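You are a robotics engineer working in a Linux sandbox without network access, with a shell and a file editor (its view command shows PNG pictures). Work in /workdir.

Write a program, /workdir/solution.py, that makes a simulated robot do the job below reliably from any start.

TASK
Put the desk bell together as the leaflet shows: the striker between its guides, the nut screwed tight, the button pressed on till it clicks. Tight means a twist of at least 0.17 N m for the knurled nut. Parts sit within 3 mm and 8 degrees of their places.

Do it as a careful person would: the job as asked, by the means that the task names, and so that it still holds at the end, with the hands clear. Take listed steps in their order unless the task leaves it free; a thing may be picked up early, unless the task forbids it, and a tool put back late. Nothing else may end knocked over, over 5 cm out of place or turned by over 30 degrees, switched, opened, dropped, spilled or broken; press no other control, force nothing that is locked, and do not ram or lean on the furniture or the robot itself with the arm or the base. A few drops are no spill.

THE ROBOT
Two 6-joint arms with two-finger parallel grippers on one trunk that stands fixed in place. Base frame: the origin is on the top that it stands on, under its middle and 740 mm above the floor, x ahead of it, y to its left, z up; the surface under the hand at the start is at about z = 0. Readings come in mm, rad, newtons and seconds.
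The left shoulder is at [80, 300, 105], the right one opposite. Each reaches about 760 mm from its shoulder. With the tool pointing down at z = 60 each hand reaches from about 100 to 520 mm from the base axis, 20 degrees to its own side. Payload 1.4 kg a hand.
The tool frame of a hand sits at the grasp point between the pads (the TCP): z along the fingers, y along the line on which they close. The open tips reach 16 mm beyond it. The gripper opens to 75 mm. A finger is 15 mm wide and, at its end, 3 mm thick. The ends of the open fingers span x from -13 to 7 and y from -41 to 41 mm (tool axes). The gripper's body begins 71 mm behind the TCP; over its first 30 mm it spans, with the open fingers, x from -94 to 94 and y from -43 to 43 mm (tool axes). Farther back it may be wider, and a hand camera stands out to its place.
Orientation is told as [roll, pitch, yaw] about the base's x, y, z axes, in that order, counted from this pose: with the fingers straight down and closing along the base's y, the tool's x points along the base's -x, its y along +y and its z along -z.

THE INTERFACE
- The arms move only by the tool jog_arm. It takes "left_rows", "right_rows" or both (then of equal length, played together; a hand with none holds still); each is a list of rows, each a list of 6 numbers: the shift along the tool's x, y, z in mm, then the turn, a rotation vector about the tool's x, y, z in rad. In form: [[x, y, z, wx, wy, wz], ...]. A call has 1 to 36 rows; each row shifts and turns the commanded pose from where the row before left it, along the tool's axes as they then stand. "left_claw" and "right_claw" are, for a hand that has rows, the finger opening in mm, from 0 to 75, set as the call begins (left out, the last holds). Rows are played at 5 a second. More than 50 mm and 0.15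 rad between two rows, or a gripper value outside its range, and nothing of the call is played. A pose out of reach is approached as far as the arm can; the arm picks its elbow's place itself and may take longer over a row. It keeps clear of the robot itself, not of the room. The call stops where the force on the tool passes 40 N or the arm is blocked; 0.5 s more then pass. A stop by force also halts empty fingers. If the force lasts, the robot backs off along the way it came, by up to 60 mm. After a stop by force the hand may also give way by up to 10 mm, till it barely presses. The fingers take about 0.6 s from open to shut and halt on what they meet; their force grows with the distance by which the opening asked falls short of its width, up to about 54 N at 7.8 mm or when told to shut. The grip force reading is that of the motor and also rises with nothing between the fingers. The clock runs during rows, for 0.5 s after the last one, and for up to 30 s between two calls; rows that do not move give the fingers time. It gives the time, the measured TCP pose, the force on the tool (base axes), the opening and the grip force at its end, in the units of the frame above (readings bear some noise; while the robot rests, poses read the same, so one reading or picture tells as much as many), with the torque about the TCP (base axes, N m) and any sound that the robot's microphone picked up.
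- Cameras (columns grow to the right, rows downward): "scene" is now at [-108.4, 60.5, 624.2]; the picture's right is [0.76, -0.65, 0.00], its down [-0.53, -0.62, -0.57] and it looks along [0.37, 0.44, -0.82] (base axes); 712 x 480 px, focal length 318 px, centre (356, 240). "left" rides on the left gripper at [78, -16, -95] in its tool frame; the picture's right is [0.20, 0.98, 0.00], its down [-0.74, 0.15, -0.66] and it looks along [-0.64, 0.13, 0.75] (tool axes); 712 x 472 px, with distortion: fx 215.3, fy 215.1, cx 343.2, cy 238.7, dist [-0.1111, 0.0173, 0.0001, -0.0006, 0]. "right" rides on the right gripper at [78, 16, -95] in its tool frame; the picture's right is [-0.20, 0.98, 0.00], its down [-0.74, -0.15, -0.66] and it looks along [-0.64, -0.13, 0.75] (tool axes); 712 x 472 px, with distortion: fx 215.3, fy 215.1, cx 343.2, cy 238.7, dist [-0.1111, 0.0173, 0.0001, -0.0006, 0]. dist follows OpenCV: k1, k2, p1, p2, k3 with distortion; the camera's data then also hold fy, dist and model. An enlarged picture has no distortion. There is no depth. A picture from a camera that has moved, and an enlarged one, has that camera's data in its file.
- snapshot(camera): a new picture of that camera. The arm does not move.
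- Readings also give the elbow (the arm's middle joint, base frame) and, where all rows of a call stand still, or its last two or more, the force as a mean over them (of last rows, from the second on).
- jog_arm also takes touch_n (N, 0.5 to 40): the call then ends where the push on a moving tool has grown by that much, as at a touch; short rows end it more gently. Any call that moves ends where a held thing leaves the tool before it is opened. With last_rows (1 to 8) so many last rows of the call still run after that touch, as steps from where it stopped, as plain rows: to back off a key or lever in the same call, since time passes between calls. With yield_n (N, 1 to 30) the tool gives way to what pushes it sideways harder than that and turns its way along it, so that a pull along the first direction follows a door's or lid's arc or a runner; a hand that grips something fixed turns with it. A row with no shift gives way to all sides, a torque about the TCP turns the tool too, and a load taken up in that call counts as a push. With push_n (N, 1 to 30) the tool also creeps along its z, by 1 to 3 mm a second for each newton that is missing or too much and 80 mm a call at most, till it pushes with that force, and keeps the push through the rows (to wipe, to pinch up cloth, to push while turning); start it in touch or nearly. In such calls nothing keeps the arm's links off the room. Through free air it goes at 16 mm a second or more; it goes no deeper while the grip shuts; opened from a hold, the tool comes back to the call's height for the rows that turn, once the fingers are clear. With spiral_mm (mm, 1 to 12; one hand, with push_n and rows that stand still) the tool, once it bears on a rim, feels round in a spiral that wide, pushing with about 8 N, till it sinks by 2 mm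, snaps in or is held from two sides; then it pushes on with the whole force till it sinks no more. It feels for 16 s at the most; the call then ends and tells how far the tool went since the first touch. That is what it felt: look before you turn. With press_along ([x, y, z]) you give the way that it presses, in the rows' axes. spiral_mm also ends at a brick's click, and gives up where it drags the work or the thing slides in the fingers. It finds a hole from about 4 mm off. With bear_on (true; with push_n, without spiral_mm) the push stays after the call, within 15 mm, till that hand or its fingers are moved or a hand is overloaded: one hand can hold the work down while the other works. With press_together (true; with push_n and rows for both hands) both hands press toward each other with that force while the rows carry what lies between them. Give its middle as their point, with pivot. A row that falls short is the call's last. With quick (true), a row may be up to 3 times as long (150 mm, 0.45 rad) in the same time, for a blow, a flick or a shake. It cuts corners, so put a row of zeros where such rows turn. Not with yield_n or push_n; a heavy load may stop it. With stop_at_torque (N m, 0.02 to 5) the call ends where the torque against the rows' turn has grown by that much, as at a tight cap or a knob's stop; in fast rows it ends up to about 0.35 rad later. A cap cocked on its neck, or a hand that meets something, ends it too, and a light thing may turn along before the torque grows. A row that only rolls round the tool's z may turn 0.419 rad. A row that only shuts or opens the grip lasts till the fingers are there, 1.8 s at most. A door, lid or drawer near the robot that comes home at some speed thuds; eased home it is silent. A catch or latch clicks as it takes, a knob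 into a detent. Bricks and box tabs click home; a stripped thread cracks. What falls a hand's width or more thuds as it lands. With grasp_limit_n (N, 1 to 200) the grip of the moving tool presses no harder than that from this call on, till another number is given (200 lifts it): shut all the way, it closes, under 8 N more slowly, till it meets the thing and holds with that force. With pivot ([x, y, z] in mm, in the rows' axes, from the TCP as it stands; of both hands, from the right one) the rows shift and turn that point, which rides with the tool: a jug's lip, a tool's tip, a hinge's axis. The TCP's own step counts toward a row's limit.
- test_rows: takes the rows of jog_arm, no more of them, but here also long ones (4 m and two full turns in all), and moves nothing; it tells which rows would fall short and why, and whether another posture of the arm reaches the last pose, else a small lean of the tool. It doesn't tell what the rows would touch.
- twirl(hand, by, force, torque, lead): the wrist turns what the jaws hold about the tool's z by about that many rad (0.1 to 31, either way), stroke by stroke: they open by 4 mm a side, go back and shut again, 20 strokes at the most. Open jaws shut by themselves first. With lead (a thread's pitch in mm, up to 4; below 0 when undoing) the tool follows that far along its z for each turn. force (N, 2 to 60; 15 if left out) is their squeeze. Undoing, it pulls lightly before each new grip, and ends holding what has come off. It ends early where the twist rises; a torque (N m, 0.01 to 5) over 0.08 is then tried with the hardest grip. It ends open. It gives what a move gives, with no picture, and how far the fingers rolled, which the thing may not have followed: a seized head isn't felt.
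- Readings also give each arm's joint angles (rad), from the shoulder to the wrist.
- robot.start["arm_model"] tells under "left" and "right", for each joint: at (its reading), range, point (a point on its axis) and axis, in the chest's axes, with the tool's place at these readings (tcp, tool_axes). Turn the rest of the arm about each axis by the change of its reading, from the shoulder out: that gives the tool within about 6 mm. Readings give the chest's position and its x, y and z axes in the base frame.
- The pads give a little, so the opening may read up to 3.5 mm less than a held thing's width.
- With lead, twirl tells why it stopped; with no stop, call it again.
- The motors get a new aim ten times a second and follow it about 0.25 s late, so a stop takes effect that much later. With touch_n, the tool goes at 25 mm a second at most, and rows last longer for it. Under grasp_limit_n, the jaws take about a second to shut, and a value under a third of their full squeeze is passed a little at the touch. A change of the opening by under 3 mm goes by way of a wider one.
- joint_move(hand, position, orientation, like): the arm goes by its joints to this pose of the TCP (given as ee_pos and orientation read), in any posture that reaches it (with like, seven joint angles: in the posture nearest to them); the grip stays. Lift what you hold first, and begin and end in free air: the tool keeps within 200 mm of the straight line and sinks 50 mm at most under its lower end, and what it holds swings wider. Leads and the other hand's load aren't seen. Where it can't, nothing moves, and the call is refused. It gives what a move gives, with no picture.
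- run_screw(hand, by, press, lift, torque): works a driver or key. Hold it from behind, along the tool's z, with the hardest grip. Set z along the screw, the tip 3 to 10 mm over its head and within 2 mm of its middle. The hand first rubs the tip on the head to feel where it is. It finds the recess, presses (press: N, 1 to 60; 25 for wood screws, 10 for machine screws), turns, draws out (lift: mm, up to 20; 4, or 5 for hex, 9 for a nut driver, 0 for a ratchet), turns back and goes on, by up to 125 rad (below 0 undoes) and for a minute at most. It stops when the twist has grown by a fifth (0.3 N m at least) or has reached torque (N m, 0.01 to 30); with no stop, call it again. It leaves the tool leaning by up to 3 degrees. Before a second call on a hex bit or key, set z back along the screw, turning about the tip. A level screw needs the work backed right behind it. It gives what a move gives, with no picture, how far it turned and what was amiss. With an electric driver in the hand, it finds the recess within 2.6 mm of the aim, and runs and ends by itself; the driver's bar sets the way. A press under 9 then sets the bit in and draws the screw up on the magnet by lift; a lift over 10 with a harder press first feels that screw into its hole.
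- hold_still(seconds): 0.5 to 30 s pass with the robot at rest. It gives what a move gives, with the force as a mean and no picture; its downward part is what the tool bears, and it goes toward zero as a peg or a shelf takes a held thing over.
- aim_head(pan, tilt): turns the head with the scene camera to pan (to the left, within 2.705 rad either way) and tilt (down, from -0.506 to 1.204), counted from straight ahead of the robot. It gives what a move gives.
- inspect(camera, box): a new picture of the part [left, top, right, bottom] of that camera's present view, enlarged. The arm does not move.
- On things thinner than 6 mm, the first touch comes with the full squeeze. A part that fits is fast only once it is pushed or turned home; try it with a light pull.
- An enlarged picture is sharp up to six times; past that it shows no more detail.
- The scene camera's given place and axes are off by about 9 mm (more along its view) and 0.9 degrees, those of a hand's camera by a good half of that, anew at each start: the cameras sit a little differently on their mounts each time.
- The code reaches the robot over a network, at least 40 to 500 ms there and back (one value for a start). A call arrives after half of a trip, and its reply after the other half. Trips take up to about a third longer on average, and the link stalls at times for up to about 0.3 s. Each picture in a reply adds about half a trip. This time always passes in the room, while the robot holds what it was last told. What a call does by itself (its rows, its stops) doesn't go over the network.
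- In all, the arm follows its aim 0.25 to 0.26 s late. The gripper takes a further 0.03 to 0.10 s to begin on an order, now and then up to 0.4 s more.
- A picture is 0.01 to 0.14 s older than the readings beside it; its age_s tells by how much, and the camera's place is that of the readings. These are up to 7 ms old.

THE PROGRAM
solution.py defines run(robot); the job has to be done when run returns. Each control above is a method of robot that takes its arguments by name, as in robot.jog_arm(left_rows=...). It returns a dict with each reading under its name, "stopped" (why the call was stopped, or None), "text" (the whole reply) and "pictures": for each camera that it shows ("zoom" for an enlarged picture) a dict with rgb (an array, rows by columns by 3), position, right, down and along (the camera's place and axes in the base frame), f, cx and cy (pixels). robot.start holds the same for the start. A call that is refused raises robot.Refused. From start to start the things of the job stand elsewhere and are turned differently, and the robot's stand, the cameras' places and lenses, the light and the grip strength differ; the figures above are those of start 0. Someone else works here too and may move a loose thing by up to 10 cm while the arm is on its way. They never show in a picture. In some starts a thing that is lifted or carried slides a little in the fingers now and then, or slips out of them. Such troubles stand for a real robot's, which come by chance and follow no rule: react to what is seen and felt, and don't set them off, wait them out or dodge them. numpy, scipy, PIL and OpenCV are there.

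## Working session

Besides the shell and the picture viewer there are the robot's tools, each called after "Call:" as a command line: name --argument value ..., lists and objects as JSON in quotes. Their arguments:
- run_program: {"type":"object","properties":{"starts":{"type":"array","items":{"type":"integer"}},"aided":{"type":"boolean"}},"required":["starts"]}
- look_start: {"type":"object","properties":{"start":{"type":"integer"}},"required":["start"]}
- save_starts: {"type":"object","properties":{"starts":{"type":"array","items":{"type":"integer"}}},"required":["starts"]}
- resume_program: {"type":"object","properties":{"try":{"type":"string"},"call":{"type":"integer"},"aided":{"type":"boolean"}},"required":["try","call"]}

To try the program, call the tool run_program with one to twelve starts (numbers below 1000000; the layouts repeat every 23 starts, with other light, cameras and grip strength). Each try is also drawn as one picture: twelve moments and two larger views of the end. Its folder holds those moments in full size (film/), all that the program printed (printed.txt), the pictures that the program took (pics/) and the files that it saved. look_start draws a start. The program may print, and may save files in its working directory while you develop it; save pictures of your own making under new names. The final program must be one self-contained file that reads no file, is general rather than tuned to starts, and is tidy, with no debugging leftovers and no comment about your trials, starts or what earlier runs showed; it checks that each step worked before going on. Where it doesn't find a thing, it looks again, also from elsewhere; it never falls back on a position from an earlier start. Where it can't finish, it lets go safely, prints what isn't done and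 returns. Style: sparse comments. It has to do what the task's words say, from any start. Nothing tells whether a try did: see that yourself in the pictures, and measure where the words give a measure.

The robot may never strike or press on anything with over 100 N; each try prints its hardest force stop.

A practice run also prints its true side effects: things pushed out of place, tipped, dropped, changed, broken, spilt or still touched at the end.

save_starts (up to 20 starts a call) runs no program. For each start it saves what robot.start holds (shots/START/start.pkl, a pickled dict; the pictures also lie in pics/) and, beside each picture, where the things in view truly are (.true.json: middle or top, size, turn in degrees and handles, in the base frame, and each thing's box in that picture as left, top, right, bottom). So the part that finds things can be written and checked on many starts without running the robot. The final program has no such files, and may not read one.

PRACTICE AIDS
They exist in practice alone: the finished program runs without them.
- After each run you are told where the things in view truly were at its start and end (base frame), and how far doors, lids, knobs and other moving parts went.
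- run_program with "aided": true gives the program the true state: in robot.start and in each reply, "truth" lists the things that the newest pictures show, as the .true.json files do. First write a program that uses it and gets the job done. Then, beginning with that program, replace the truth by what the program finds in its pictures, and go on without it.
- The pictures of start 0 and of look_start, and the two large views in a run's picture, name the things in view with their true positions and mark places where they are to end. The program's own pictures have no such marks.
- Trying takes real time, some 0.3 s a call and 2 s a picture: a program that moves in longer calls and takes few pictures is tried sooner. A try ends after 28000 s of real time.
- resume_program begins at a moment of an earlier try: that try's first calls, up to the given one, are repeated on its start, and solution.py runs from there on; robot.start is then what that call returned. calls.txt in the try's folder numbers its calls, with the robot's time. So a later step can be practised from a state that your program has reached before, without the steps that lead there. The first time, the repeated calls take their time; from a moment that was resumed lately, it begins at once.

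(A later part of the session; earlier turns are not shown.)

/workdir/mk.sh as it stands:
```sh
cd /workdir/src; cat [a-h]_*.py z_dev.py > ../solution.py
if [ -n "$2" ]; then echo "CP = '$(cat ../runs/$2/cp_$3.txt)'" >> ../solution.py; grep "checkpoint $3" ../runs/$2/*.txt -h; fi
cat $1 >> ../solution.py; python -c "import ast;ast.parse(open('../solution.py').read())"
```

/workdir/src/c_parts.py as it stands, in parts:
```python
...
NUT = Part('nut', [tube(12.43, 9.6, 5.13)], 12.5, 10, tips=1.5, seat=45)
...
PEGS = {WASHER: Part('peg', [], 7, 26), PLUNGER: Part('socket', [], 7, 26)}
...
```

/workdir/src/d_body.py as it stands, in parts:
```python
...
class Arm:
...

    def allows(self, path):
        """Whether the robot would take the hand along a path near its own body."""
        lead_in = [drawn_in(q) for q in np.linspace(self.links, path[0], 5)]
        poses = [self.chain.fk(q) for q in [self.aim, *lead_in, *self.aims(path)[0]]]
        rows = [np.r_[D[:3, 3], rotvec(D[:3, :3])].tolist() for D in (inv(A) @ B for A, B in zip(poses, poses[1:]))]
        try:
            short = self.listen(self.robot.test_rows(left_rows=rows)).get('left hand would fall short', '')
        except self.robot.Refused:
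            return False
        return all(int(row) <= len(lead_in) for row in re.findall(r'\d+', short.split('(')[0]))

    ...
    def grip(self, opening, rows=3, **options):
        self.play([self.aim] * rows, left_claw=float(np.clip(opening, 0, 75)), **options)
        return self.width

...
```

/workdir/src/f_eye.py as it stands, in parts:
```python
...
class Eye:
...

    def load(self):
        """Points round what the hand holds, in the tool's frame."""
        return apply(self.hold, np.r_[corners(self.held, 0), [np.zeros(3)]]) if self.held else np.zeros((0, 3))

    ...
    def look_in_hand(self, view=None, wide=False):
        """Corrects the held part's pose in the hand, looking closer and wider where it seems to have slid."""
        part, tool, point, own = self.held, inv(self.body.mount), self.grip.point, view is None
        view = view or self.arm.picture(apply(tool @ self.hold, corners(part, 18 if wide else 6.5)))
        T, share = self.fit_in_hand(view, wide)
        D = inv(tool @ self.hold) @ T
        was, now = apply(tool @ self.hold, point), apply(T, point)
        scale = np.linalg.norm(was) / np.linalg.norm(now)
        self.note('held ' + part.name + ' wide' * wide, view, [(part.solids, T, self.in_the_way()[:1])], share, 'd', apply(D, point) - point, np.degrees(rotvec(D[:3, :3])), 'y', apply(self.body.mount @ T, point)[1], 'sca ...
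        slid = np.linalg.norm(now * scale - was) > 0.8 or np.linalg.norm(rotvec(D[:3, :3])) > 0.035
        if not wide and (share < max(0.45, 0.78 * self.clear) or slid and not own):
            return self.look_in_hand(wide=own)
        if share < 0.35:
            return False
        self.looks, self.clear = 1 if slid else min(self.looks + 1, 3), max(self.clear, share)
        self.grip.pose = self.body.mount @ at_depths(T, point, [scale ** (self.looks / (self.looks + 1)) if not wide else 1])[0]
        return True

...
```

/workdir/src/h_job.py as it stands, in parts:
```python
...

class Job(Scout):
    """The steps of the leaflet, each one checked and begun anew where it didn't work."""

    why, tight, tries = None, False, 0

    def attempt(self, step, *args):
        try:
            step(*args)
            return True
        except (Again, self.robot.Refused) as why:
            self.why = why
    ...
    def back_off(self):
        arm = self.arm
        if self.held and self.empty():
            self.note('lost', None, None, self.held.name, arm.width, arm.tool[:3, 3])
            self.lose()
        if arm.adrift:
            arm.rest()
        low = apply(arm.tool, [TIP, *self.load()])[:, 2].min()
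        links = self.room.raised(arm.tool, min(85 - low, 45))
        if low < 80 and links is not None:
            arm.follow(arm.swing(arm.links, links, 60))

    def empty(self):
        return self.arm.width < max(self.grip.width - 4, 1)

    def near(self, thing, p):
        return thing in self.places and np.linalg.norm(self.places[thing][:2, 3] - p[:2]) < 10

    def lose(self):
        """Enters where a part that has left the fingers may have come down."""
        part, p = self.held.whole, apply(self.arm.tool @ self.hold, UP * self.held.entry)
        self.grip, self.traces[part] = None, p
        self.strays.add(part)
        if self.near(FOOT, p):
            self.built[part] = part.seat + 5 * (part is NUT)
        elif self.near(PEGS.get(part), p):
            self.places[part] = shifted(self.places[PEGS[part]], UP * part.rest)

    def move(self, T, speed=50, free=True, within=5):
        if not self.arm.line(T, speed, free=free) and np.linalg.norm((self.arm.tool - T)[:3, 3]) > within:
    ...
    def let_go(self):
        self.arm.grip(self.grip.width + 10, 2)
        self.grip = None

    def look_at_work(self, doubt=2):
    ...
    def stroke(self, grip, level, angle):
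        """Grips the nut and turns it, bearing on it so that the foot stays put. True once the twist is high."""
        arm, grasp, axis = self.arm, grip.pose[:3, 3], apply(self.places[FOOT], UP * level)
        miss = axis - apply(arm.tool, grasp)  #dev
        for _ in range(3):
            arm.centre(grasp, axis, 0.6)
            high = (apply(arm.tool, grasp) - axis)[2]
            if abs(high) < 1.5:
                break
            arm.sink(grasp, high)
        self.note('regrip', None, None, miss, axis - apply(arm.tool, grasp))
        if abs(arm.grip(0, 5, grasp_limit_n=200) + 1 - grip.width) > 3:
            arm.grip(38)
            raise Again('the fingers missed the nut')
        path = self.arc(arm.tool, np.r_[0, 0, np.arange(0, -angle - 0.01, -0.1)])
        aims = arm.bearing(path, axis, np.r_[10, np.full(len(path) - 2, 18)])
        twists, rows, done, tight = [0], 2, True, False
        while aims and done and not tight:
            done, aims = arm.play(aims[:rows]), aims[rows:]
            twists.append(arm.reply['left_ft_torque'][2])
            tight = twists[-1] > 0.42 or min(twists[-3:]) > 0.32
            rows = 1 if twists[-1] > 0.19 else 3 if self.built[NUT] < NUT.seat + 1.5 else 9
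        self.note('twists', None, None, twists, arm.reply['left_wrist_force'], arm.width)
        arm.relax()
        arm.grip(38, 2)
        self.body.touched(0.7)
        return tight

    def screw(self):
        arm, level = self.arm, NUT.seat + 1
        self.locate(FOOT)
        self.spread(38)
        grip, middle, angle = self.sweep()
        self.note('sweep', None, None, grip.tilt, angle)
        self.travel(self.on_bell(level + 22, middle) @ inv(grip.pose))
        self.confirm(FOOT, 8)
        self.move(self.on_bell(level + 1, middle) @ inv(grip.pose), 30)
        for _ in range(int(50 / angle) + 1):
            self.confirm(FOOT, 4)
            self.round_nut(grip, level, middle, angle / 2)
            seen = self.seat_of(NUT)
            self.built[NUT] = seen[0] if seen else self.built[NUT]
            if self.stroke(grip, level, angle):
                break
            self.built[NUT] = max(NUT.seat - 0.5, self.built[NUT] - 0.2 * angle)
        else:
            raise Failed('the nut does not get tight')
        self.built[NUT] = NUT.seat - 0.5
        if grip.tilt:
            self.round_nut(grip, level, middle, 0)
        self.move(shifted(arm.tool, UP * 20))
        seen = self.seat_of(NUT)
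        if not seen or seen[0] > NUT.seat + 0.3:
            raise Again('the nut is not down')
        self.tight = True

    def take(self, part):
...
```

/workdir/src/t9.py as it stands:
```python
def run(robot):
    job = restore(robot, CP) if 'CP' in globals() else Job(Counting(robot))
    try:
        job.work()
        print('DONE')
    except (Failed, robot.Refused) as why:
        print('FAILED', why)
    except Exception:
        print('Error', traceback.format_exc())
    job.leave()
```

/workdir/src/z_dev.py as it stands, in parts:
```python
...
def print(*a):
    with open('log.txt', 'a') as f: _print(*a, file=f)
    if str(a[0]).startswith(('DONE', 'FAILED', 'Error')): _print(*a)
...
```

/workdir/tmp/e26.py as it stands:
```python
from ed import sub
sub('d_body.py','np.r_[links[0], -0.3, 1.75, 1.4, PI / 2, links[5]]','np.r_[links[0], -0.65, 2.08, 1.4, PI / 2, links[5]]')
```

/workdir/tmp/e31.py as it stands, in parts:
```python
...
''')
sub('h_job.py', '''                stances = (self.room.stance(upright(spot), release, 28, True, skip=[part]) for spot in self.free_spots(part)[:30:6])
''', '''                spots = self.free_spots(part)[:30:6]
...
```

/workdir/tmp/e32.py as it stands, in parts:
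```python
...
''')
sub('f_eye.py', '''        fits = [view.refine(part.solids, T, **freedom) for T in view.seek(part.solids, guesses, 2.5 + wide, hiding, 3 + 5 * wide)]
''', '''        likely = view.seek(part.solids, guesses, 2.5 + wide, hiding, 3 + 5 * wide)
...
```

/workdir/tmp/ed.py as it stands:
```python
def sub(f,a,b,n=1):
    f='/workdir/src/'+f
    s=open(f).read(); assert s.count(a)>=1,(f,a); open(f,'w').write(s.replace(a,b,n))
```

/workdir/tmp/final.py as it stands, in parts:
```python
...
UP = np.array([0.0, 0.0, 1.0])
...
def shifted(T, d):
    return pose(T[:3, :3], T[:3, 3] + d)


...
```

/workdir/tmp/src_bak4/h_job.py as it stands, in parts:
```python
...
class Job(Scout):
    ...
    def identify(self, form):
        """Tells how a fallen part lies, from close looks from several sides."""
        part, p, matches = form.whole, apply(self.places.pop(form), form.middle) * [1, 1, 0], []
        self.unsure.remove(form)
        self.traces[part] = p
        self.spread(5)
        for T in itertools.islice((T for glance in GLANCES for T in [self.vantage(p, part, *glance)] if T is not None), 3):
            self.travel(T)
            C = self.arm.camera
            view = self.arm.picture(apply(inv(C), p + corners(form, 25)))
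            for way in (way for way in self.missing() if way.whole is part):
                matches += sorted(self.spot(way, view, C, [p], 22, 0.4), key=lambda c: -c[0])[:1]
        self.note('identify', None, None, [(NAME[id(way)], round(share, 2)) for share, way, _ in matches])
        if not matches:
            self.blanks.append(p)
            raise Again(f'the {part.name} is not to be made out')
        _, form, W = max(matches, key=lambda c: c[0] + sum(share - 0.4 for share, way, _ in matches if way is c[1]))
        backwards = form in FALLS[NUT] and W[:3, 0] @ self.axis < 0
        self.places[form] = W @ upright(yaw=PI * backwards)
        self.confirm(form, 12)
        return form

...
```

View /workdir/runs/072_start468/film.png

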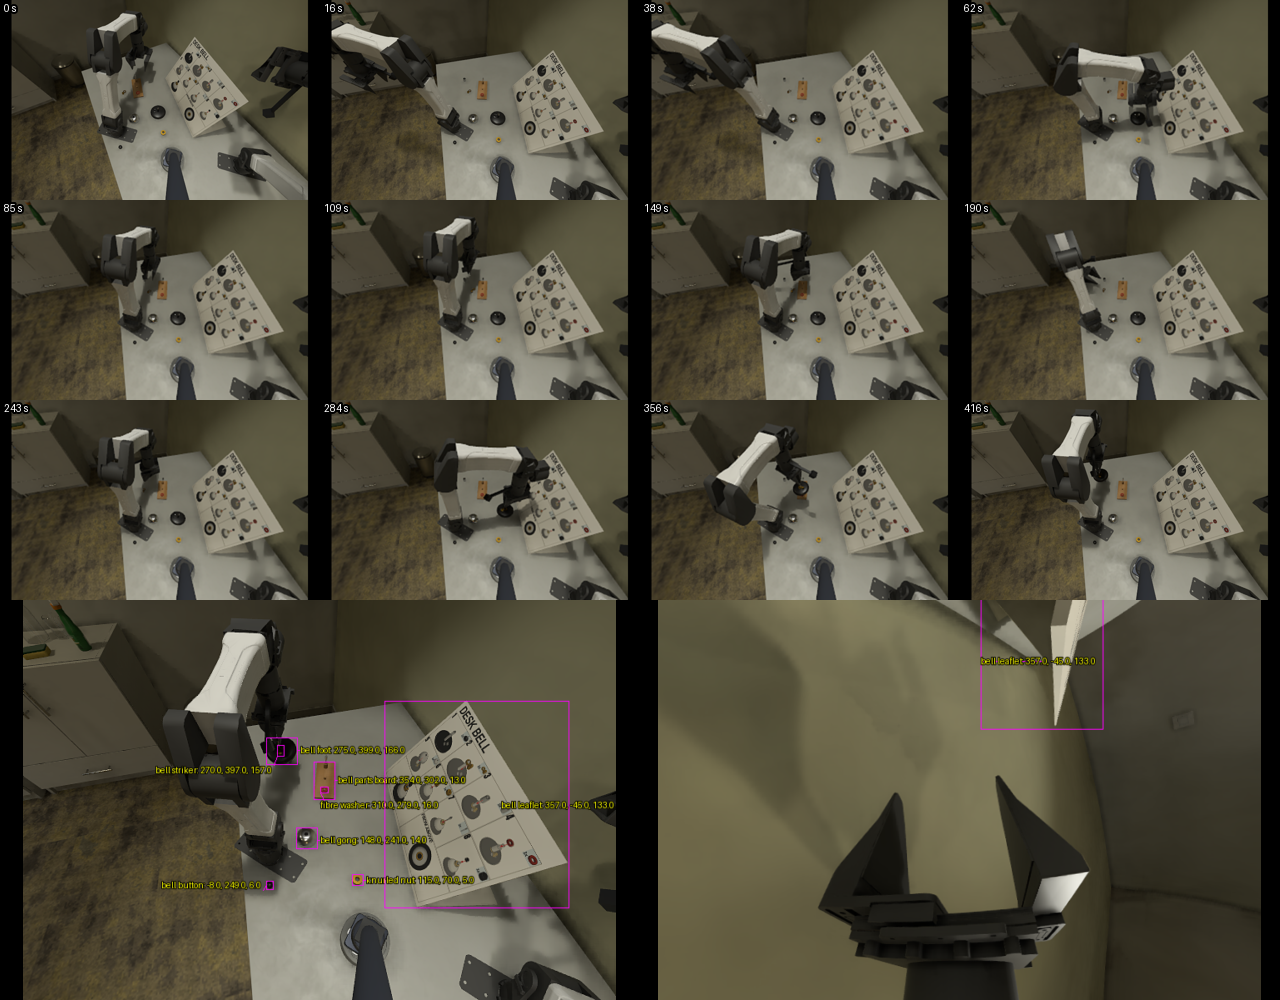

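```bash
cd /workdir && ls runs/072_start468 runs/072_start468/pics | head -150 | tr '\n' ' '; sed -n 60,175p runs/072_start468/calls.txt | cut -c1-220
```

```text
runs/072_start468: calls.txt film film.png pics printed.txt solution.py  runs/072_start468/pics: 000_left.json 000_left.png 000_right.json 000_right.png 000_scene.json 000_scene.png 002_scene.json 002_scene.png 012_scene.json 012_scene.png 013_zoom.json 013_zoom.png 014_zoom.json 014_zoom.png 015_zoom.json 015_zoom.png 017_zoom.json 017_zoom.png 018_zoom.json 018_zoom.png 019_zoom.json 019_zoom.png 021_zoom.json 021_zoom.png 022_zoom.json 022_zoom.png 023_zoom.json 023_zoom.png 024_zoom.json 024_zoom.png 026_zoom.json 026_zoom.png 027_zoom.json 027_zoom.png 028_zoom.json 028_zoom.png 029_zoom.json 029_zoom.png 031_zoom.json 031_zoom.png 032_zoom.json 032_zoom.png 033_zoom.json 033_zoom.png 034_zoom.json 034_zoom.png 038_zoom.json 038_zoom.png 039_zoom.json 039_zoom.png 043_zoom.json 043_zoom.png 046_zoom.json 046_zoom.png 050_zoom.json 050_zoom.png 054_zoom.json 054_zoom.png 058_zoom.json 058_zoom.png 061_zoom.json 061_zoom.png 067_zoom.json 067_zoom.png 070_zoom.json 070_zoom.png 074_zoom.json 074_zoom.png 077_zoom.json 077_zoom.png 080_zoom.json 080_zoom.png 089_zoom.json 089_zoom.png 090_zoom.json 090_zoom.png 092_zoom.json 092_zoom.png 093_zoom.json 093_zoom.png 095_zoom.json 095_zoom.png 096_zoom.json 096_zoom.png 097_zoom.json 097_zoom.png 099_zoom.json 099_zoom.png 103_zoom.json 103_zoom.png 106_zoom.json 106_zoom.png 110_zoom.json 110_zoom.png 111_zoom.json 111_zoom.png 116_zoom.json 116_zoom.png 119_zoom.json 119_zoom.png 122_zoom.json 122_zoom.png 124_zoom.json 124_zoom.png 127_zoom.json 127_zoom.png 130_zoom.json 130_zoom.png 134_zoom.json 134_zoom.png 147_zoom.json 147_zoom.png 148_zoom.json 148_zoom.png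 149_zoom.json 149_zoom.png 151_zoom.json 151_zoom.png 152_zoom.json 152_zoom.png 153_zoom.json 153_zoom.png 155_zoom.json 155_zoom.png 158_zoom.json 158_zoom.png 162_zoom.json 162_zoom.png 165_zoom.json 165_zoom.png 166_zoom.json 166_zoom.png 171_zoom.json 171_zoom.png 174_zoom.json 174_zoom.png 177_zoom.json 177_zoom.png 180_zoom.json 180_zoom.png 183_zoom.json 60 92.2 s inspect
61 93.7 s jog_arm
62 94.6 s joint_move
63 94.7 s inspect
64 97.5 s jog_arm
65 97.6 s inspect
66 100.0 s jog_arm
67 100.7 s joint_move
68 102.2 s jog_arm
69 103.0 s joint_move
70 104.0 s jog_arm
71 106.1 s jog_arm
72 106.9 s joint_move
73 107.1 s inspect
74 109.0 s inspect
75 113.2 s inspect
76 117.2 s inspect
77 118.5 s inspect
78 119.0 s inspect
79 125.2 s inspect
80 131.4 s inspect
81 133.7 s jog_arm
82 134.6 s joint_move
83 134.7 s inspect
84 139.7 s jog_arm
85 140.5 s joint_move
86 140.7 s inspect
87 149.2 s jog_arm
88 150.1 s joint_move
89 150.2 s inspect
90 151.5 s inspect
91 153.0 s jog_arm
92 160.6 s jog_arm
93 161.4 s joint_move
94 161.5 s inspect
95 163.0 s jog_arm
96 163.8 s joint_move
97 163.9 s inspect
98 165.4 s jog_arm
99 166.2 s joint_move
100 166.5 s inspect
101 168.1 s jog_arm
102 168.2 s inspect
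103 171.0 s jog_arm
104 171.1 s inspect
105 172.9 s jog_arm
106 173.9 s joint_move
107 174.1 s inspect
108 180.4 s jog_arm
109 181.2 s joint_move
110 181.3 s inspect
111 183.4 s jog_arm
112 184.2 s joint_move
113 185.4 s jog_arm
114 186.7 s jog_arm
115 188.1 s jog_arm
116 188.9 s joint_move
117 190.4 s jog_arm
118 191.2 s joint_move
119 193.8 s jog_arm
120 198.3 s jog_arm
121 199.1 s joint_move
122 199.3 s inspect
123 200.1 s inspect
124 204.3 s inspect
125 208.4 s inspect
126 210.0 s inspect
127 216.1 s inspect
128 221.6 s inspect
129 224.1 s jog_arm
130 224.9 s joint_move
131 225.0 s inspect
132 229.9 s jog_arm
133 230.8 s joint_move
134 230.9 s inspect
135 239.3 s jog_arm
136 240.1 s joint_move
137 240.2 s inspect
138 241.6 s inspect
139 243.1 s jog_arm
140 247.4 s jog_arm
141 248.3 s joint_move
142 248.4 s inspect
143 249.8 s jog_arm
144 250.7 s joint_move
145 250.8 s inspect
146 252.2 s jog_arm
147 253.0 s joint_move
148 253.1 s inspect
149 255.9 s jog_arm
150 256.0 s inspect
151 257.8 s jog_arm
152 258.6 s joint_move
153 258.7 s inspect
154 265.7 s jog_arm
155 266.5 s joint_move
156 266.6 s inspect
157 268.5 s jog_arm
158 269.3 s joint_move
159 269.4 s inspect
160 271.3 s jog_arm
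161 271.4 s inspect
162 271.9 s inspect
163 272.3 s inspect
164 276.9 s jog_arm
165 277.1 s inspect
166 278.6 s jog_arm
167 279.4 s joint_move
168 279.5 s inspect
169 279.9 s inspect
170 281.2 s jog_arm
171 283.9 s jog_arm
172 284.7 s joint_move
173 284.9 s inspect
174 285.3 s inspect
175 285.7 s inspect
```

```bash
cd /workdir && cat > tmp/zm.py <<'EOF'
import sys,glob,cv2,numpy as np
run,a,b=sys.argv[1],int(sys.argv[2]),int(sys.argv[3]); step=int(sys.argv[4]) if len(sys.argv)>4 else 1
fs=[f for f in sorted(glob.glob(f'runs/{run}/pics/*_zoom.png')) if a<=int(f.split('/')[-1][:3])<=b][::step]
ims=[]
for f in fs:
    im=cv2.resize(cv2.imread(f),(356,236)); cv2.putText(im,f.split('/')[-1][:3],(3,18),0,0.6,(0,255,255),2); ims.append(im)
while len(ims)%5: ims.append(0*ims[0])
cv2.imwrite('tmp/zm.png',np.vstack([np.hstack(ims[i:i+5]) for i in range(0,len(ims),5)])); print(len(fs))
EOF
./py tmp/zm.py 072_start468 60 215; ls runs/072_start468/pics/*zoom.png | wc -l
```

```text
57
183
```

View /workdir/tmp/zm.png

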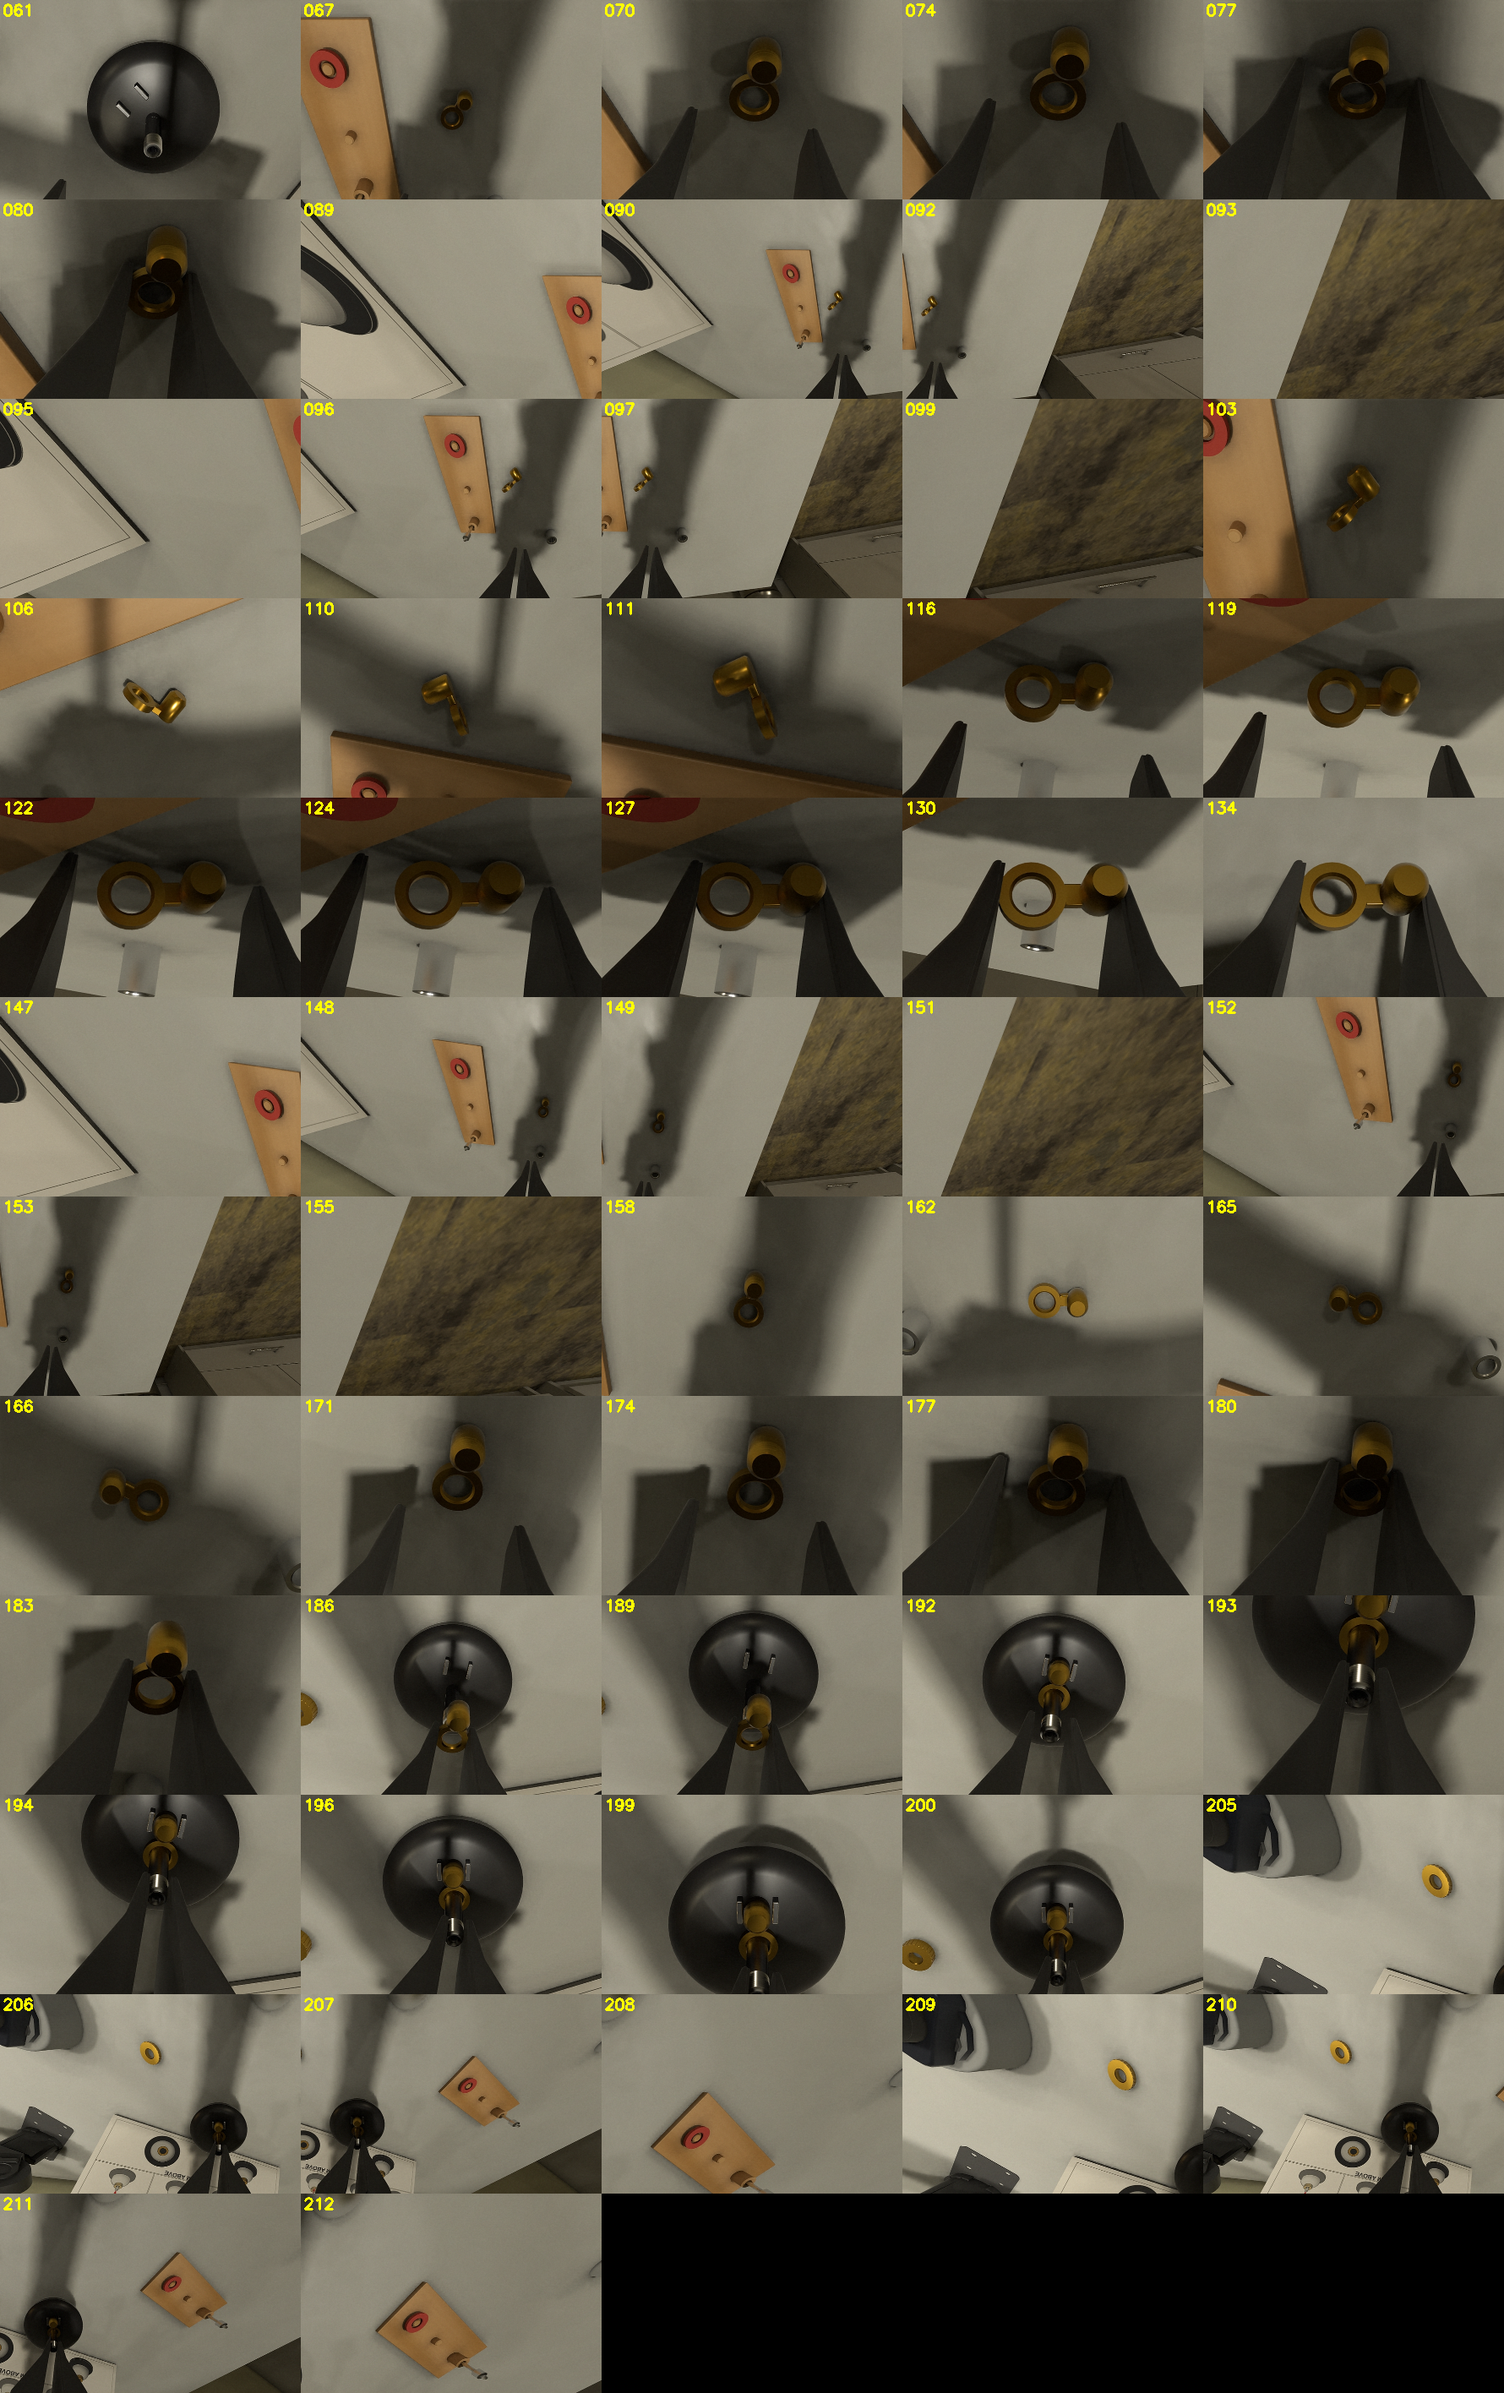

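```bash
cd /workdir && cat src/z_dev.py; grep -h -B3 -A3 " lost " runs/06[0-9]_*/log.txt runs/07*/log.txt | cut -c1-260 | grep -E "TEXT|STOP|lost|AGAIN" | head -60
```

```text
import pickle, time, base64, zlib, traceback
np.set_printoptions(precision=2, suppress=True, linewidth=200)
COUNT, LOG = [0], []
_print = print
def print(*a):
    with open('log.txt', 'a') as f: _print(*a, file=f)
    if str(a[0]).startswith(('DONE', 'FAILED', 'Error')): _print(*a)
class Counting:
    def __init__(self, robot, calls=0):
        self._r, self.calls, self.zooms, self.start, self.Refused = robot, calls, 0, robot.start, robot.Refused
    def __getattr__(self, name):
        f = getattr(self._r, name)
        def g(*a, **k):
            r = f(*a, **k)
            self.calls += 1
            if r.get('heard') or r.get('stopped'): print('%6.1f' % r.get('time', 0), 'SOUND/STOP', name, r.get('heard'), r.get('stopped'))
            if name in ('jog_arm', 'joint_move'):
                odd = [l for l in r['text'].split('\n') if l.strip() and not re.match(r'(time|left_|right_|chest|head pan|heard|left joints allow)', l)]
                if odd: print('%6.1f' % r.get('time', 0), 'TEXT', name, odd)
            if name == 'inspect':
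                r['pictures']['zoom']['n'] = self.zooms
                self.zooms += 1
            return r
        return g
_init = View.__init__
def _vinit(self, pic):
    _init(self, pic); self.n = pic.get('n')
View.__init__ = _vinit
def _note(self, tag, view, items, *facts):
    if view is not None:
        COUNT[0] += 1
        im = (255 * np.clip(view.rgb / 255. * 1.3, 0, 1) ** 0.7).astype(np.uint8)
        for it in items:
            P, u, n = view.draw(it[0], it[1], it[2] if len(it) > 2 else ())
            for x in u: im[int(round(x[1])), int(round(x[0]))] = (0, 255, 0)
        cv2.imwrite('o%03d_%s.jpg' % (COUNT[0], tag.replace(' ', '_')), im[..., ::-1], [cv2.IMWRITE_JPEG_QUALITY, 88])
        LOG.append(dict(id=COUNT[0], tag=tag, n=view.n, T=items[0][1] if items else None, camera=self.arm.camera, mount=self.body.mount, width=self.arm.width, hold=self.grip and self.hold,
                        held=self.held and NAME[id(self.held)], places={NAME[id(p)]: W for p, W in self.places.items()}, built=[p.name for p in self.built], q=self.arm.q, aim=self.arm.aim))
        pickle.dump(LOG, open('fits.pkl', 'wb'))
        tag = '[%d] %s' % (COUNT[0], tag)
    print('%6.1f' % self.arm.reply['time'], tag, *[('%.3f' % f if isinstance(f, float) else str(f).replace('\n', '')) for f in facts])
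Job.note = _note
BY = {p.name: p for p in [FOOT] + ORDER + list(PEGS.values())}
BY.update({p.name + str(i): f for p in FALLS for i, f in enumerate(FALLS[p])})
BY['nutover'] = UPTURNED_NUT
NAME = {id(p): k for k, p in BY.items()}
class _P(pickle.Pickler):
    def persistent_id(self, o):
        if isinstance(o, Part): return NAME[id(o)]
        if isinstance(o, Counting): return 'ROBOT'
        if isinstance(o, np.ndarray) and o.ndim == 3 and o.dtype == np.uint8: return str(o.shape)
class _U(pickle.Unpickler):
    def persistent_load(self, k):
        return self.robot if k == 'ROBOT' else BY[k] if k in BY else np.zeros(eval(k), np.uint8)
    def find_class(self, m, n):
        return globals()[n] if n in ('Job', 'Arm', 'Body', 'Chain', 'Room', 'Grip', 'Again') else super().find_class(m, n)
def _mark(job, name):
    import io, sys, types
    mod = sys.modules.get(Job.__module__)
    if mod is None or getattr(mod, 'Job', None) is not Job:
        mod = types.ModuleType('sol'); sys.modules['sol'] = mod
        for c in (Job, Arm, Body, Chain, Room, Grip, Again): c.__module__ = 'sol'; setattr(mod, c.__name__, c)
    f = io.BytesIO(); _P(f).dump((job.robot.calls, job))
    open('cp_%s.txt' % name, 'w').write(base64.b64encode(zlib.compress(f.getvalue())).decode())
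    print('checkpoint', name, 'after call', job.robot.calls)
Job.mark = _mark
def restore(robot, text):
    import io
    u = _U(io.BytesIO(zlib.decompress(base64.b64decode(text)))); u.robot = Counting(robot)
    u.robot.calls, job = u.load()
    if not hasattr(job, 'traces'):
        job.traces, job.strays = {}, set()
        job.room.built, job.room.strays, job.room.tried = job.built, job.strays, []
    job.body.__dict__.setdefault('prior', Body(job.chain, job.body.seat).prior)
    job.__dict__.setdefault('blanks', []); job.__dict__.setdefault('axis', UP)
    return job
 263.9 SOUND/STOP jog_arm None stopped in row 9 (left hand): the held thing left the tool; the commanded pose is now the measured one
 263.9 TEXT jog_arm ['stopped in row 9 (left hand): the held thing left the tool; the commanded pose is now the measured one']
 264.7 AGAIN the arm was stopped on its way
 264.7 lost gong 26.200 [198.01  89.01  95.04]
 336.7 SOUND/STOP jog_arm None stopped in row 8 (left hand): the held thing left the tool; the commanded pose is now the measured one
 336.7 TEXT jog_arm ['stopped in row 8 (left hand): the held thing left the tool; the commanded pose is now the measured one']
 337.6 AGAIN the arm was stopped on its way
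 337.6 lost nut 0.000 [258.51 323.72  95.51]
 450.3 SOUND/STOP joint_move None stopped (left hand): the held thing left the tool; the commanded pose is now the measured one
 450.3 TEXT joint_move ['stopped (left hand): the held thing left the tool; the commanded pose is now the measured one']
 450.3 AGAIN the nut is not held as it was
 450.3 lost nut 0.300 [334.18 260.96  85.8 ]
 316.6 SOUND/STOP jog_arm thud stopped in row 26 (left hand): the held thing left the tool; the commanded pose is now the measured one
 316.6 TEXT jog_arm ['stopped in row 26 (left hand): the held thing left the tool; the commanded pose is now the measured one']
 317.6 AGAIN the arm was stopped on its way
 317.6 lost nut 1.000 [252.95 190.09 205.4 ]
 756.9 SOUND/STOP jog_arm thud, thud stopped in row 27 (left hand): the held thing left the tool; the commanded pose is now the measured one
 756.9 TEXT jog_arm ['stopped in row 27 (left hand): the held thing left the tool; the commanded pose is now the measured one']
 757.9 AGAIN the arm was stopped on its way
 757.9 lost plunger 0.000 [282.48 252.49 211.67]
 764.5 AGAIN dropped
 764.5 lost plunger 0.000 [323.33 369.6  114.48]
 125.1 SOUND/STOP jog_arm thud None
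 129.2 AGAIN dropped
 129.2 lost plunger 0.000 [248.55 276.17 126.12]
 112.8 AGAIN dropped
 112.8 lost plunger 0.000 [284.98 279.74 130.52]
 219.1 AGAIN dropped
 219.1 lost button 0.000 [312.78 272.01 106.65]
 114.8 AGAIN dropped
 114.8 lost plunger 0.000 [298.79 150.62 117.81]
 103.2 AGAIN dropped
 103.2 lost plunger 0.000 [443.97 530.03 119.44]
 156.3 AGAIN dropped
 156.3 lost plunger 0.000 [191.02 124.71 117.7 ]
 101.0 AGAIN dropped
 101.0 lost plunger 0.000 [328.03 253.57 119.27]
 108.1 AGAIN dropped
 108.1 lost plunger 0.000 [520.16 405.85 140.16]
 115.5 AGAIN dropped
 115.5 lost plunger 0.000 [321.89 309.37 136.47]
 246.6 AGAIN dropped
 246.6 lost button 0.000 [287.32 447.19  97.75]
 127.8 SOUND/STOP jog_arm thud None
 132.0 AGAIN dropped
 132.0 lost plunger 0.000 [227.84 280.22 136.86]
 108.6 AGAIN dropped
 108.6 lost plunger 0.000 [287.54 261.49 120.48]
 283.3 AGAIN dropped
 283.3 lost button 0.000 [313.7  250.68  92.94]
 103.8 AGAIN dropped
 103.8 lost plunger 0.000 [443.2  532.56 119.87]
 382.3 AGAIN dropped
 382.3 lost button 0.000 [221.59 184.3   94.77]
 474.9 SOUND/STOP joint_move None stopped (left hand): the held thing left the tool; the commanded pose is now the measured one
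 474.9 TEXT joint_move ['stopped (left hand): the held thing left the tool; the commanded pose is now the measured one']
 474.9 AGAIN the button is not held as it was
 474.9 lost button 0.000 [304.48 243.7   40.05]
 129.3 AGAIN dropped
 129.3 lost plunger 0.000 [282.74 319.26 112.13]
```

```bash
cd /workdir && cat runs/072_start468/pics/192_zoom.json; ls runs/072_start468/pics | sed -n 175,215p | tr '\n' ' '
```

```text
{"position": [206.8, 200.2, 165.9], "right": [0.9559, 0.2907, -0.0423], "down": [0.2582, -0.763, 0.5926], "along": [0.14, -0.5774, -0.8043], "f": 732.8, "cx": 369.4, "cy": 357.5, "age_s": 0.025}216_zoom.json 216_zoom.png 217_zoom.json 217_zoom.png 218_zoom.json 218_zoom.png 219_zoom.json 219_zoom.png 220_zoom.json 220_zoom.png 221_zoom.json 221_zoom.png 226_zoom.json 226_zoom.png 227_zoom.json 227_zoom.png 228_zoom.json 228_zoom.png 229_zoom.json 229_zoom.png 230_zoom.json 230_zoom.png 231_zoom.json 231_zoom.png 232_zoom.json 232_zoom.png 236_zoom.json 236_zoom.png 237_zoom.json 237_zoom.png 238_zoom.json 238_zoom.png 239_zoom.json 239_zoom.png 240_zoom.json 240_zoom.png 241_zoom.json 241_zoom.png 242_zoom.json 242_zoom.png 243_zoom.json 
```

```bash
cd /workdir && cat > solution.py <<'EOF'
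def run(robot):
    r = robot.inspect(camera='left', box=[100, 100, 300, 240])
    print({k: v for k, v in r.items() if k != 'pictures'})
    r = robot.hold_still(seconds=0.5)
    print({k: v for k, v in r.items() if k != 'pictures'})
EOF
```

```text
(no output)
```

Call:
resume_program --try "072_start468" --call 160

```text
start 468: the program ran to its end; ended at 273 s after 2 calls; force stops 0; side effects: bell foot is still touched; picture: runs/073_start468/film.png
truly, at the start (base frame, mm): bell foot middle [221.0, 127.0, 28.0], turned 98.0 degrees; bell striker middle [299.0, 369.0, 8.0], turned 177.0 degrees; bell spacer middle [363.0, 449.0, 11.0], turned -25.0 degrees; fibre washer middle [310.0, 279.0, 16.0], turned -153.0 degrees; bell gong middle [148.0, 241.0, 14.0], turned 55.0 degrees; bell plunger middle [398.0, 325.0, 36.0], turned -153.0 degrees; knurled nut middle [115.0, 70.0, 5.0], turned 23.0 degrees; bell button middle [-8.0, 249.0, 6.0], turned -35.0 degrees; bell parts board middle [354.0, 302.0, 13.0], turned -153.0 degrees; bell leaflet middle [357.0, -45.0, 133.0], turned -147.0 degrees
truly, at the end (base frame, mm): bell foot middle [221.0, 127.0, 28.0], turned 98.0 degrees; bell striker middle [221.0, 134.0, 21.0], turned 100.0 degrees; bell spacer middle [363.0, 449.0, 11.0], turned -25.0 degrees; fibre washer middle [310.0, 279.0, 16.0], turned -153.0 degrees; bell gong middle [148.0, 241.0, 14.0], turned 55.0 degrees; bell plunger middle [398.0, 325.0, 36.0], turned -153.0 degrees; knurled nut middle [115.0, 70.0, 5.0], turned 23.0 degrees; bell button middle [-8.0, 249.0, 6.0], turned -35.0 degrees; bell leaflet middle [357.0, -45.0, 133.0], turned -147.0 degrees; bell parts board middle [354.0, 302.0,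 13.0], turned -153.0 degrees
{'stopped': None, 'text': '2.82 times; it has an f, cx and cy of its own', '2.82 times; it has an f, cx and cy of its own': ''}
{'stopped': None, 'text': 'time: 272.6\nleft_ee_pos: [223.0, 130.5, 65.2]\nleft_orientation: [-0.058, 0.072, -1.484]\nleft_wrist_force: [-0.5, 1.5, 1.4]\nleft_mean force: [-0.67, 1.76, 0.78]\nleft_ft_torque: [-0.05, -0.03, -0.02]\nleft_grip_width: 8.8\nleft_gripper_force: 31.6\nleft_joint angles: [0.902, 0.11, 0.0, 1.965, 1.157, 1.562, -0.579]\nleft_elbow: [89.8, 262.1, 366.8]\nright_ee_pos: [302.4, -243.9, 303.6]\nright_orientation: [0.379, -0.993, -0.196]\nright_wrist_force: [-0.7, -1.0, 0.0]\nright_mean force: [-0.3, 0.08, 0.06]\nright_ft_torque: [0.0, -0.02, -0.01]\nright_grip_width: 75.0\nright_gripper_force: 0.1\nright_joint angles: [0.129, -0.653, 0.0, 1.838, 0.92, 1.468, 0.176]\nright_elbow: [-78.8, -318.0, 314.9]\nchest position: [0.1, -0.2, 105.0]\nchest axes: [[1.0, 0.0, 0.0], [0.0, 1.0, 0.0], [0.0, 0.0, 1.0]]\nhead pan, tilt: [0.55, 0.951]', 'time': 272.6, 'left_ee_pos': [223.0, 130.5, 65.2], 'left_orientation': [-0.058, 0.072, -1.484], 'left_wrist_force': [-0.5, 1.5, 1.4], 'left_mean force': [-0.67, 1.76, 0.78], 'left_ft_torque': [-0.05, -0.03, -0.02], 'left_grip_width': 8.8, 'left_gripper_force': 31.6, 'left_joint angles': [0.902, 0.11, 0.0, 1.965, 1.157, 1.562, -0.579], 'left_elbow': [89.8, 262.1, 366.8], 'right_ee_pos': [302.4, -243.9, 303.6], 'right_orientation': [0.379, -0.993, -0.196], 'right_wrist_force': [-0.7, -1.0, 0.0], 'right_mean force': [-0.3, 0.08, 0.06], 'right_ft_torque': [0.0, -0.02, -0.01], 'right_grip_width': 75.0, 'right_gripper_force': 0.1, 'right_joint angles': [0.129, -0.653, 0.0, 1.838, 0.92, 1.468, 0.176], 'right_elbow': [-78.8, -318.0, 314.9], 'chest position': [0.1, -0.2, 105.0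], 'chest axes': [[1.0, 0.0, 0.0], [0.0, 1.0, 0.0], [0.0, 0.0, 1.0]], 'head pan, tilt': [0.55, 0.951]}
```

```bash
cd /workdir && for d in runs/071_start45[0-9] runs/070_start42[5-8]; do echo $d $(grep sweep $d/log.txt | cut -c8-); awk '/sweep/{f=1} /beforeplunger/{f=0} f' $d/log.txt | grep -E "on bell nut|twists" | sed -E 's/.*on bell nut [0-9.]+ \[ *[-0-9.]+ +[-0-9.]+ +([0-9.]+) *\] \[ *[-0-9.]+ +[-0-9.]+ +([0-9.]+) *\].*/h\1\/\2/; s/.*twists (\[[^]]*\]).*/\1/' | sed -E 's/^\[.*, ([-0-9.]+)\]/t\1/' | tr '\n' ' '; echo; done
```

```text
runs/071_start450 sweep 0 4.000
h49.96/50.29 t0.07 h49.09/49.59 t0.17 h48.27/48.82 t0.05 h47.45/47.8 t0.09 h46.61/47.25 t0.11 h45.8/46.25 t0.09 h44.99/45.37 t0.25 h44.46/44.92 t0.57 h44.49/44.58 
runs/071_start451 sweep 0 2.600
h49.85/50.17 t0.07 h49.2/49.68 t0.13 h48.56/48.95 t0.09 h47.97/48.45 t0.05 h47.38/47.84 t0.05 h46.84/47.41 t0.09 h46.25/46.72 t0.08 h45.68/46.12 t0.08 h45.11/45.5 t0.07 h44.52/44.85 t0.46 h44.45/44.86 
runs/071_start452 sweep 0 4.000
h49.89/50.33 t0.06 h48.99/49.4 t0.08 h48.14/48.6 t0.08 h47.27/47.67 t0.07 h46.41/46.83 t0.1 h45.52/46.1 t0.08 h44.63/45.2 t0.43 h44.44/44.99 
runs/071_start453 sweep 0 4.000
h49.87/50.49 t0.12 h49.02/49.45 t0.1 h48.15/48.61 t0.11 h47.27/47.82 t0.12 h46.45/46.89 t0.16 h45.63/46.11 t0.06 h44.78/45.25 t0.5 h44.44/44.83 
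runs/071_start454 sweep 0 4.000
h49.87/50.21 t0.16 h48.97/49.32 t0.13 h48.13/48.51 t0.08 h47.28/47.78 t0.07 h46.43/46.89 t0.1 h45.58/45.92 t0.08 h44.7/44.92 t0.51 h44.42/44.89 
runs/071_start455 sweep 0 4.000
h49.88/50.3 t0.08 h49.06/49.47 t0.07 h48.16/48.53 t0.06 h47.3/47.61 t0.07 h46.49/46.68 t0.07 h45.66/46.16 t0.06 h44.86/45.21 t0.45 h44.4/44.53 
runs/071_start456 sweep 0 4.000
h49.85/50.33 t0.16 h48.83/49.36 t0.07 h48.06/48.63 t0.07 h47.29/47.79 t0.13 h46.51/46.96 t0.04 h45.71/45.94 t0.03 h44.7/44.93 t0.17 h44.34/44.56 t0.46 h44.58/44.4 
runs/071_start457 sweep 0 4.000
h49.89/50.44 t0.12 h48.97/49.8 t0.12 h48.15/49.05 t0.11 h47.28/48.04 t0.08 h46.44/47.03 t0.12 h45.61/46.25 t0.12 h44.72/45.36 t0.43 h44.41/44.64 
runs/071_start458 sweep 0 4.000
h49.67/50.15 t0.1 h48.98/49.55 t0.06 h48.29/48.8 t0.02 h47.56/47.91 t0.04 h46.48/46.88 t0.02 h45.78/46.36 t0.06 h45.01/45.66 t0.48 h44.36/44.5 
runs/071_start459 sweep 0.380 2.400
h49.93/50.1 t0.09 h49.39/49.83 t0.11 h48.87/49.14 t0.1 h48.33/48.61 t0.06 h47.78/48.06 t0.08 h47.22/47.64 t0.09 h46.67/46.97 t0.07 h46.17/46.32 t0.07 h45.64/45.94 t0.1 h45.14/45.41 t0.1 h44.62/44.91 t0.47 h44.48/44.9 
runs/070_start425 sweep 0 4.000
h49.9/50.55 t0.18 h49./49.46 t0.1 h48.14/48.85 t0.1 h47.24/47.74 t0.13 h46.38/46.95 t0.12 h45.53/46.22 t0.06 h44.64/45.05 t0.49 h44.37/44.87 
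runs/070_start426 sweep 0 4.000
h49.81/50.47 t0.13 h48.93/49.58 t0.05 h48.11/48.77 t0.07 h47.24/47.76 t0.13 h46.4/46.93 t0.06 h45.53/46.26 t0.04 h44.67/45.02 t0.42 h44.36/44.63 
runs/070_start427 sweep 0 4.000
h49.87/50.08 t0.06 h48.97/49.37 t0.1 h48.09/48.5 t0.11 h47.24/47.56 t0.1 h46.43/46.81 t0.06 h45.59/45.86 t0.09 h44.67/44.82 t0.43 h44.46/44.31 
runs/070_start428 sweep 0 2.800
h49.82/50.22 t0.08 h49.16/49.74 t0.09 h48.54/49.1 t0.08 h47.95/48.54 t0.08 h47.36/47.8 t0.04 h46.72/47.34 t0.08 h46.16/46.68 t0.11 h45.57/45.93 t0.06 h44.99/45.15 t0.19 h44.46/44.73 t0.46 h44.47/44.49 
```

```bash
cd /workdir && cat > tmp/e33.py <<'EOF'
from ed import sub
sub('d_body.py', '''    def allows(self, path):
''', '''    def pause(self):
        """Takes fresh readings; pictures come without any."""
        self.take(self.robot.hold_still(seconds=0.6))

    def allows(self, path):
''')
sub('h_job.py', '''    def empty(self):
        return self.arm.width < max(self.grip.width - 4, 1)

''', '')
sub('f_eye.py', '''    def load(self):
''', '''    def empty(self):
        return self.arm.width < max(self.grip.width - 4, 1)

    def load(self):
''')
sub('f_eye.py', '''            return self.look_in_hand(wide=own)
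''', '''            self.arm.pause()
            return not self.empty() and self.look_in_hand(wide=own)
''')
sub('h_job.py', '''        arm = self.arm
        if self.held and self.empty():
''', '''        arm = self.arm
        arm.pause()
        if self.held and self.empty():
''')
sub('h_job.py', '''        """Enters where a part that has left the fingers may have come down."""
''', '''        """Enters where a part that has left the fingers may have come down, and frees what they have shut on since."""
''')
sub('h_job.py', '''        self.grip, self.traces[part] = None, p
''', '''        self.traces[part] = p
''')
sub('h_job.py', '''            self.places[part] = shifted(self.places[PEGS[part]], UP * part.rest)
''', '''            self.places[part] = shifted(self.places[PEGS[part]], UP * part.rest)
        self.let_go()
''')
sub('h_job.py', '''        self.arm.grip(self.grip.width + 10, 2)
        self.grip = None
''', '''        opening, self.grip = self.grip.width + 10, None
        self.arm.grip(opening, 2)
''')
sub('h_job.py', '''            rows = 1 if twists[-1] > 0.19 else 3 if self.built[NUT] < NUT.seat + 1.5 else 9
''', '''            left = self.built[NUT] - LEAD * 0.1 * (len(path) - len(aims)) - NUT_DOWN
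            rows = 1 if twists[-1] > 0.19 or left < 0.15 else 3 if left < 1.2 else 9
''')
sub('h_job.py', "max(NUT.seat - 0.5, self.built[NUT] - 0.2 * angle)", "max(NUT_DOWN, self.built[NUT] - LEAD * angle)")
sub('h_job.py', "self.built[NUT] = NUT.seat - 0.5", "self.built[NUT] = NUT_DOWN")
sub('h_job.py', "seen[0] > NUT.seat + 0.3", "seen[0] > NUT_DOWN + 0.8")
sub('h_job.py', '''

class Job(''', '''NUT_DOWN, LEAD = 44.5, 0.2  # the tight nut's height, and how far it sinks per rad


class Job(''')
EOF
./py tmp/e33.py && sh mk.sh t9.py && sed -n 1,10p src/h_job.py && grep -n "let_go\|\.grip = None" src/t1[0-9].py
```

```text
CIRCUIT = ((125, 0, 0.2), (95, 0.9, 0), (90, 1.7, 0), (100, 1.3, 0.4), (90, 0, -0.15), (95, -1.0, 0.35), (88, -1.6, 0))
GLANCES = [(95, yaw, lean) for lean in (0.1, -0.2, 0.4, -0.5) for yaw in (0, 1.3, -1.3)]
NUT_DOWN, LEAD = 44.5, 0.2  # the tight nut's height, and how far it sinks per rad


class Job(Scout):
    """The steps of the leaflet, each one checked and begun anew where it didn't work."""
```

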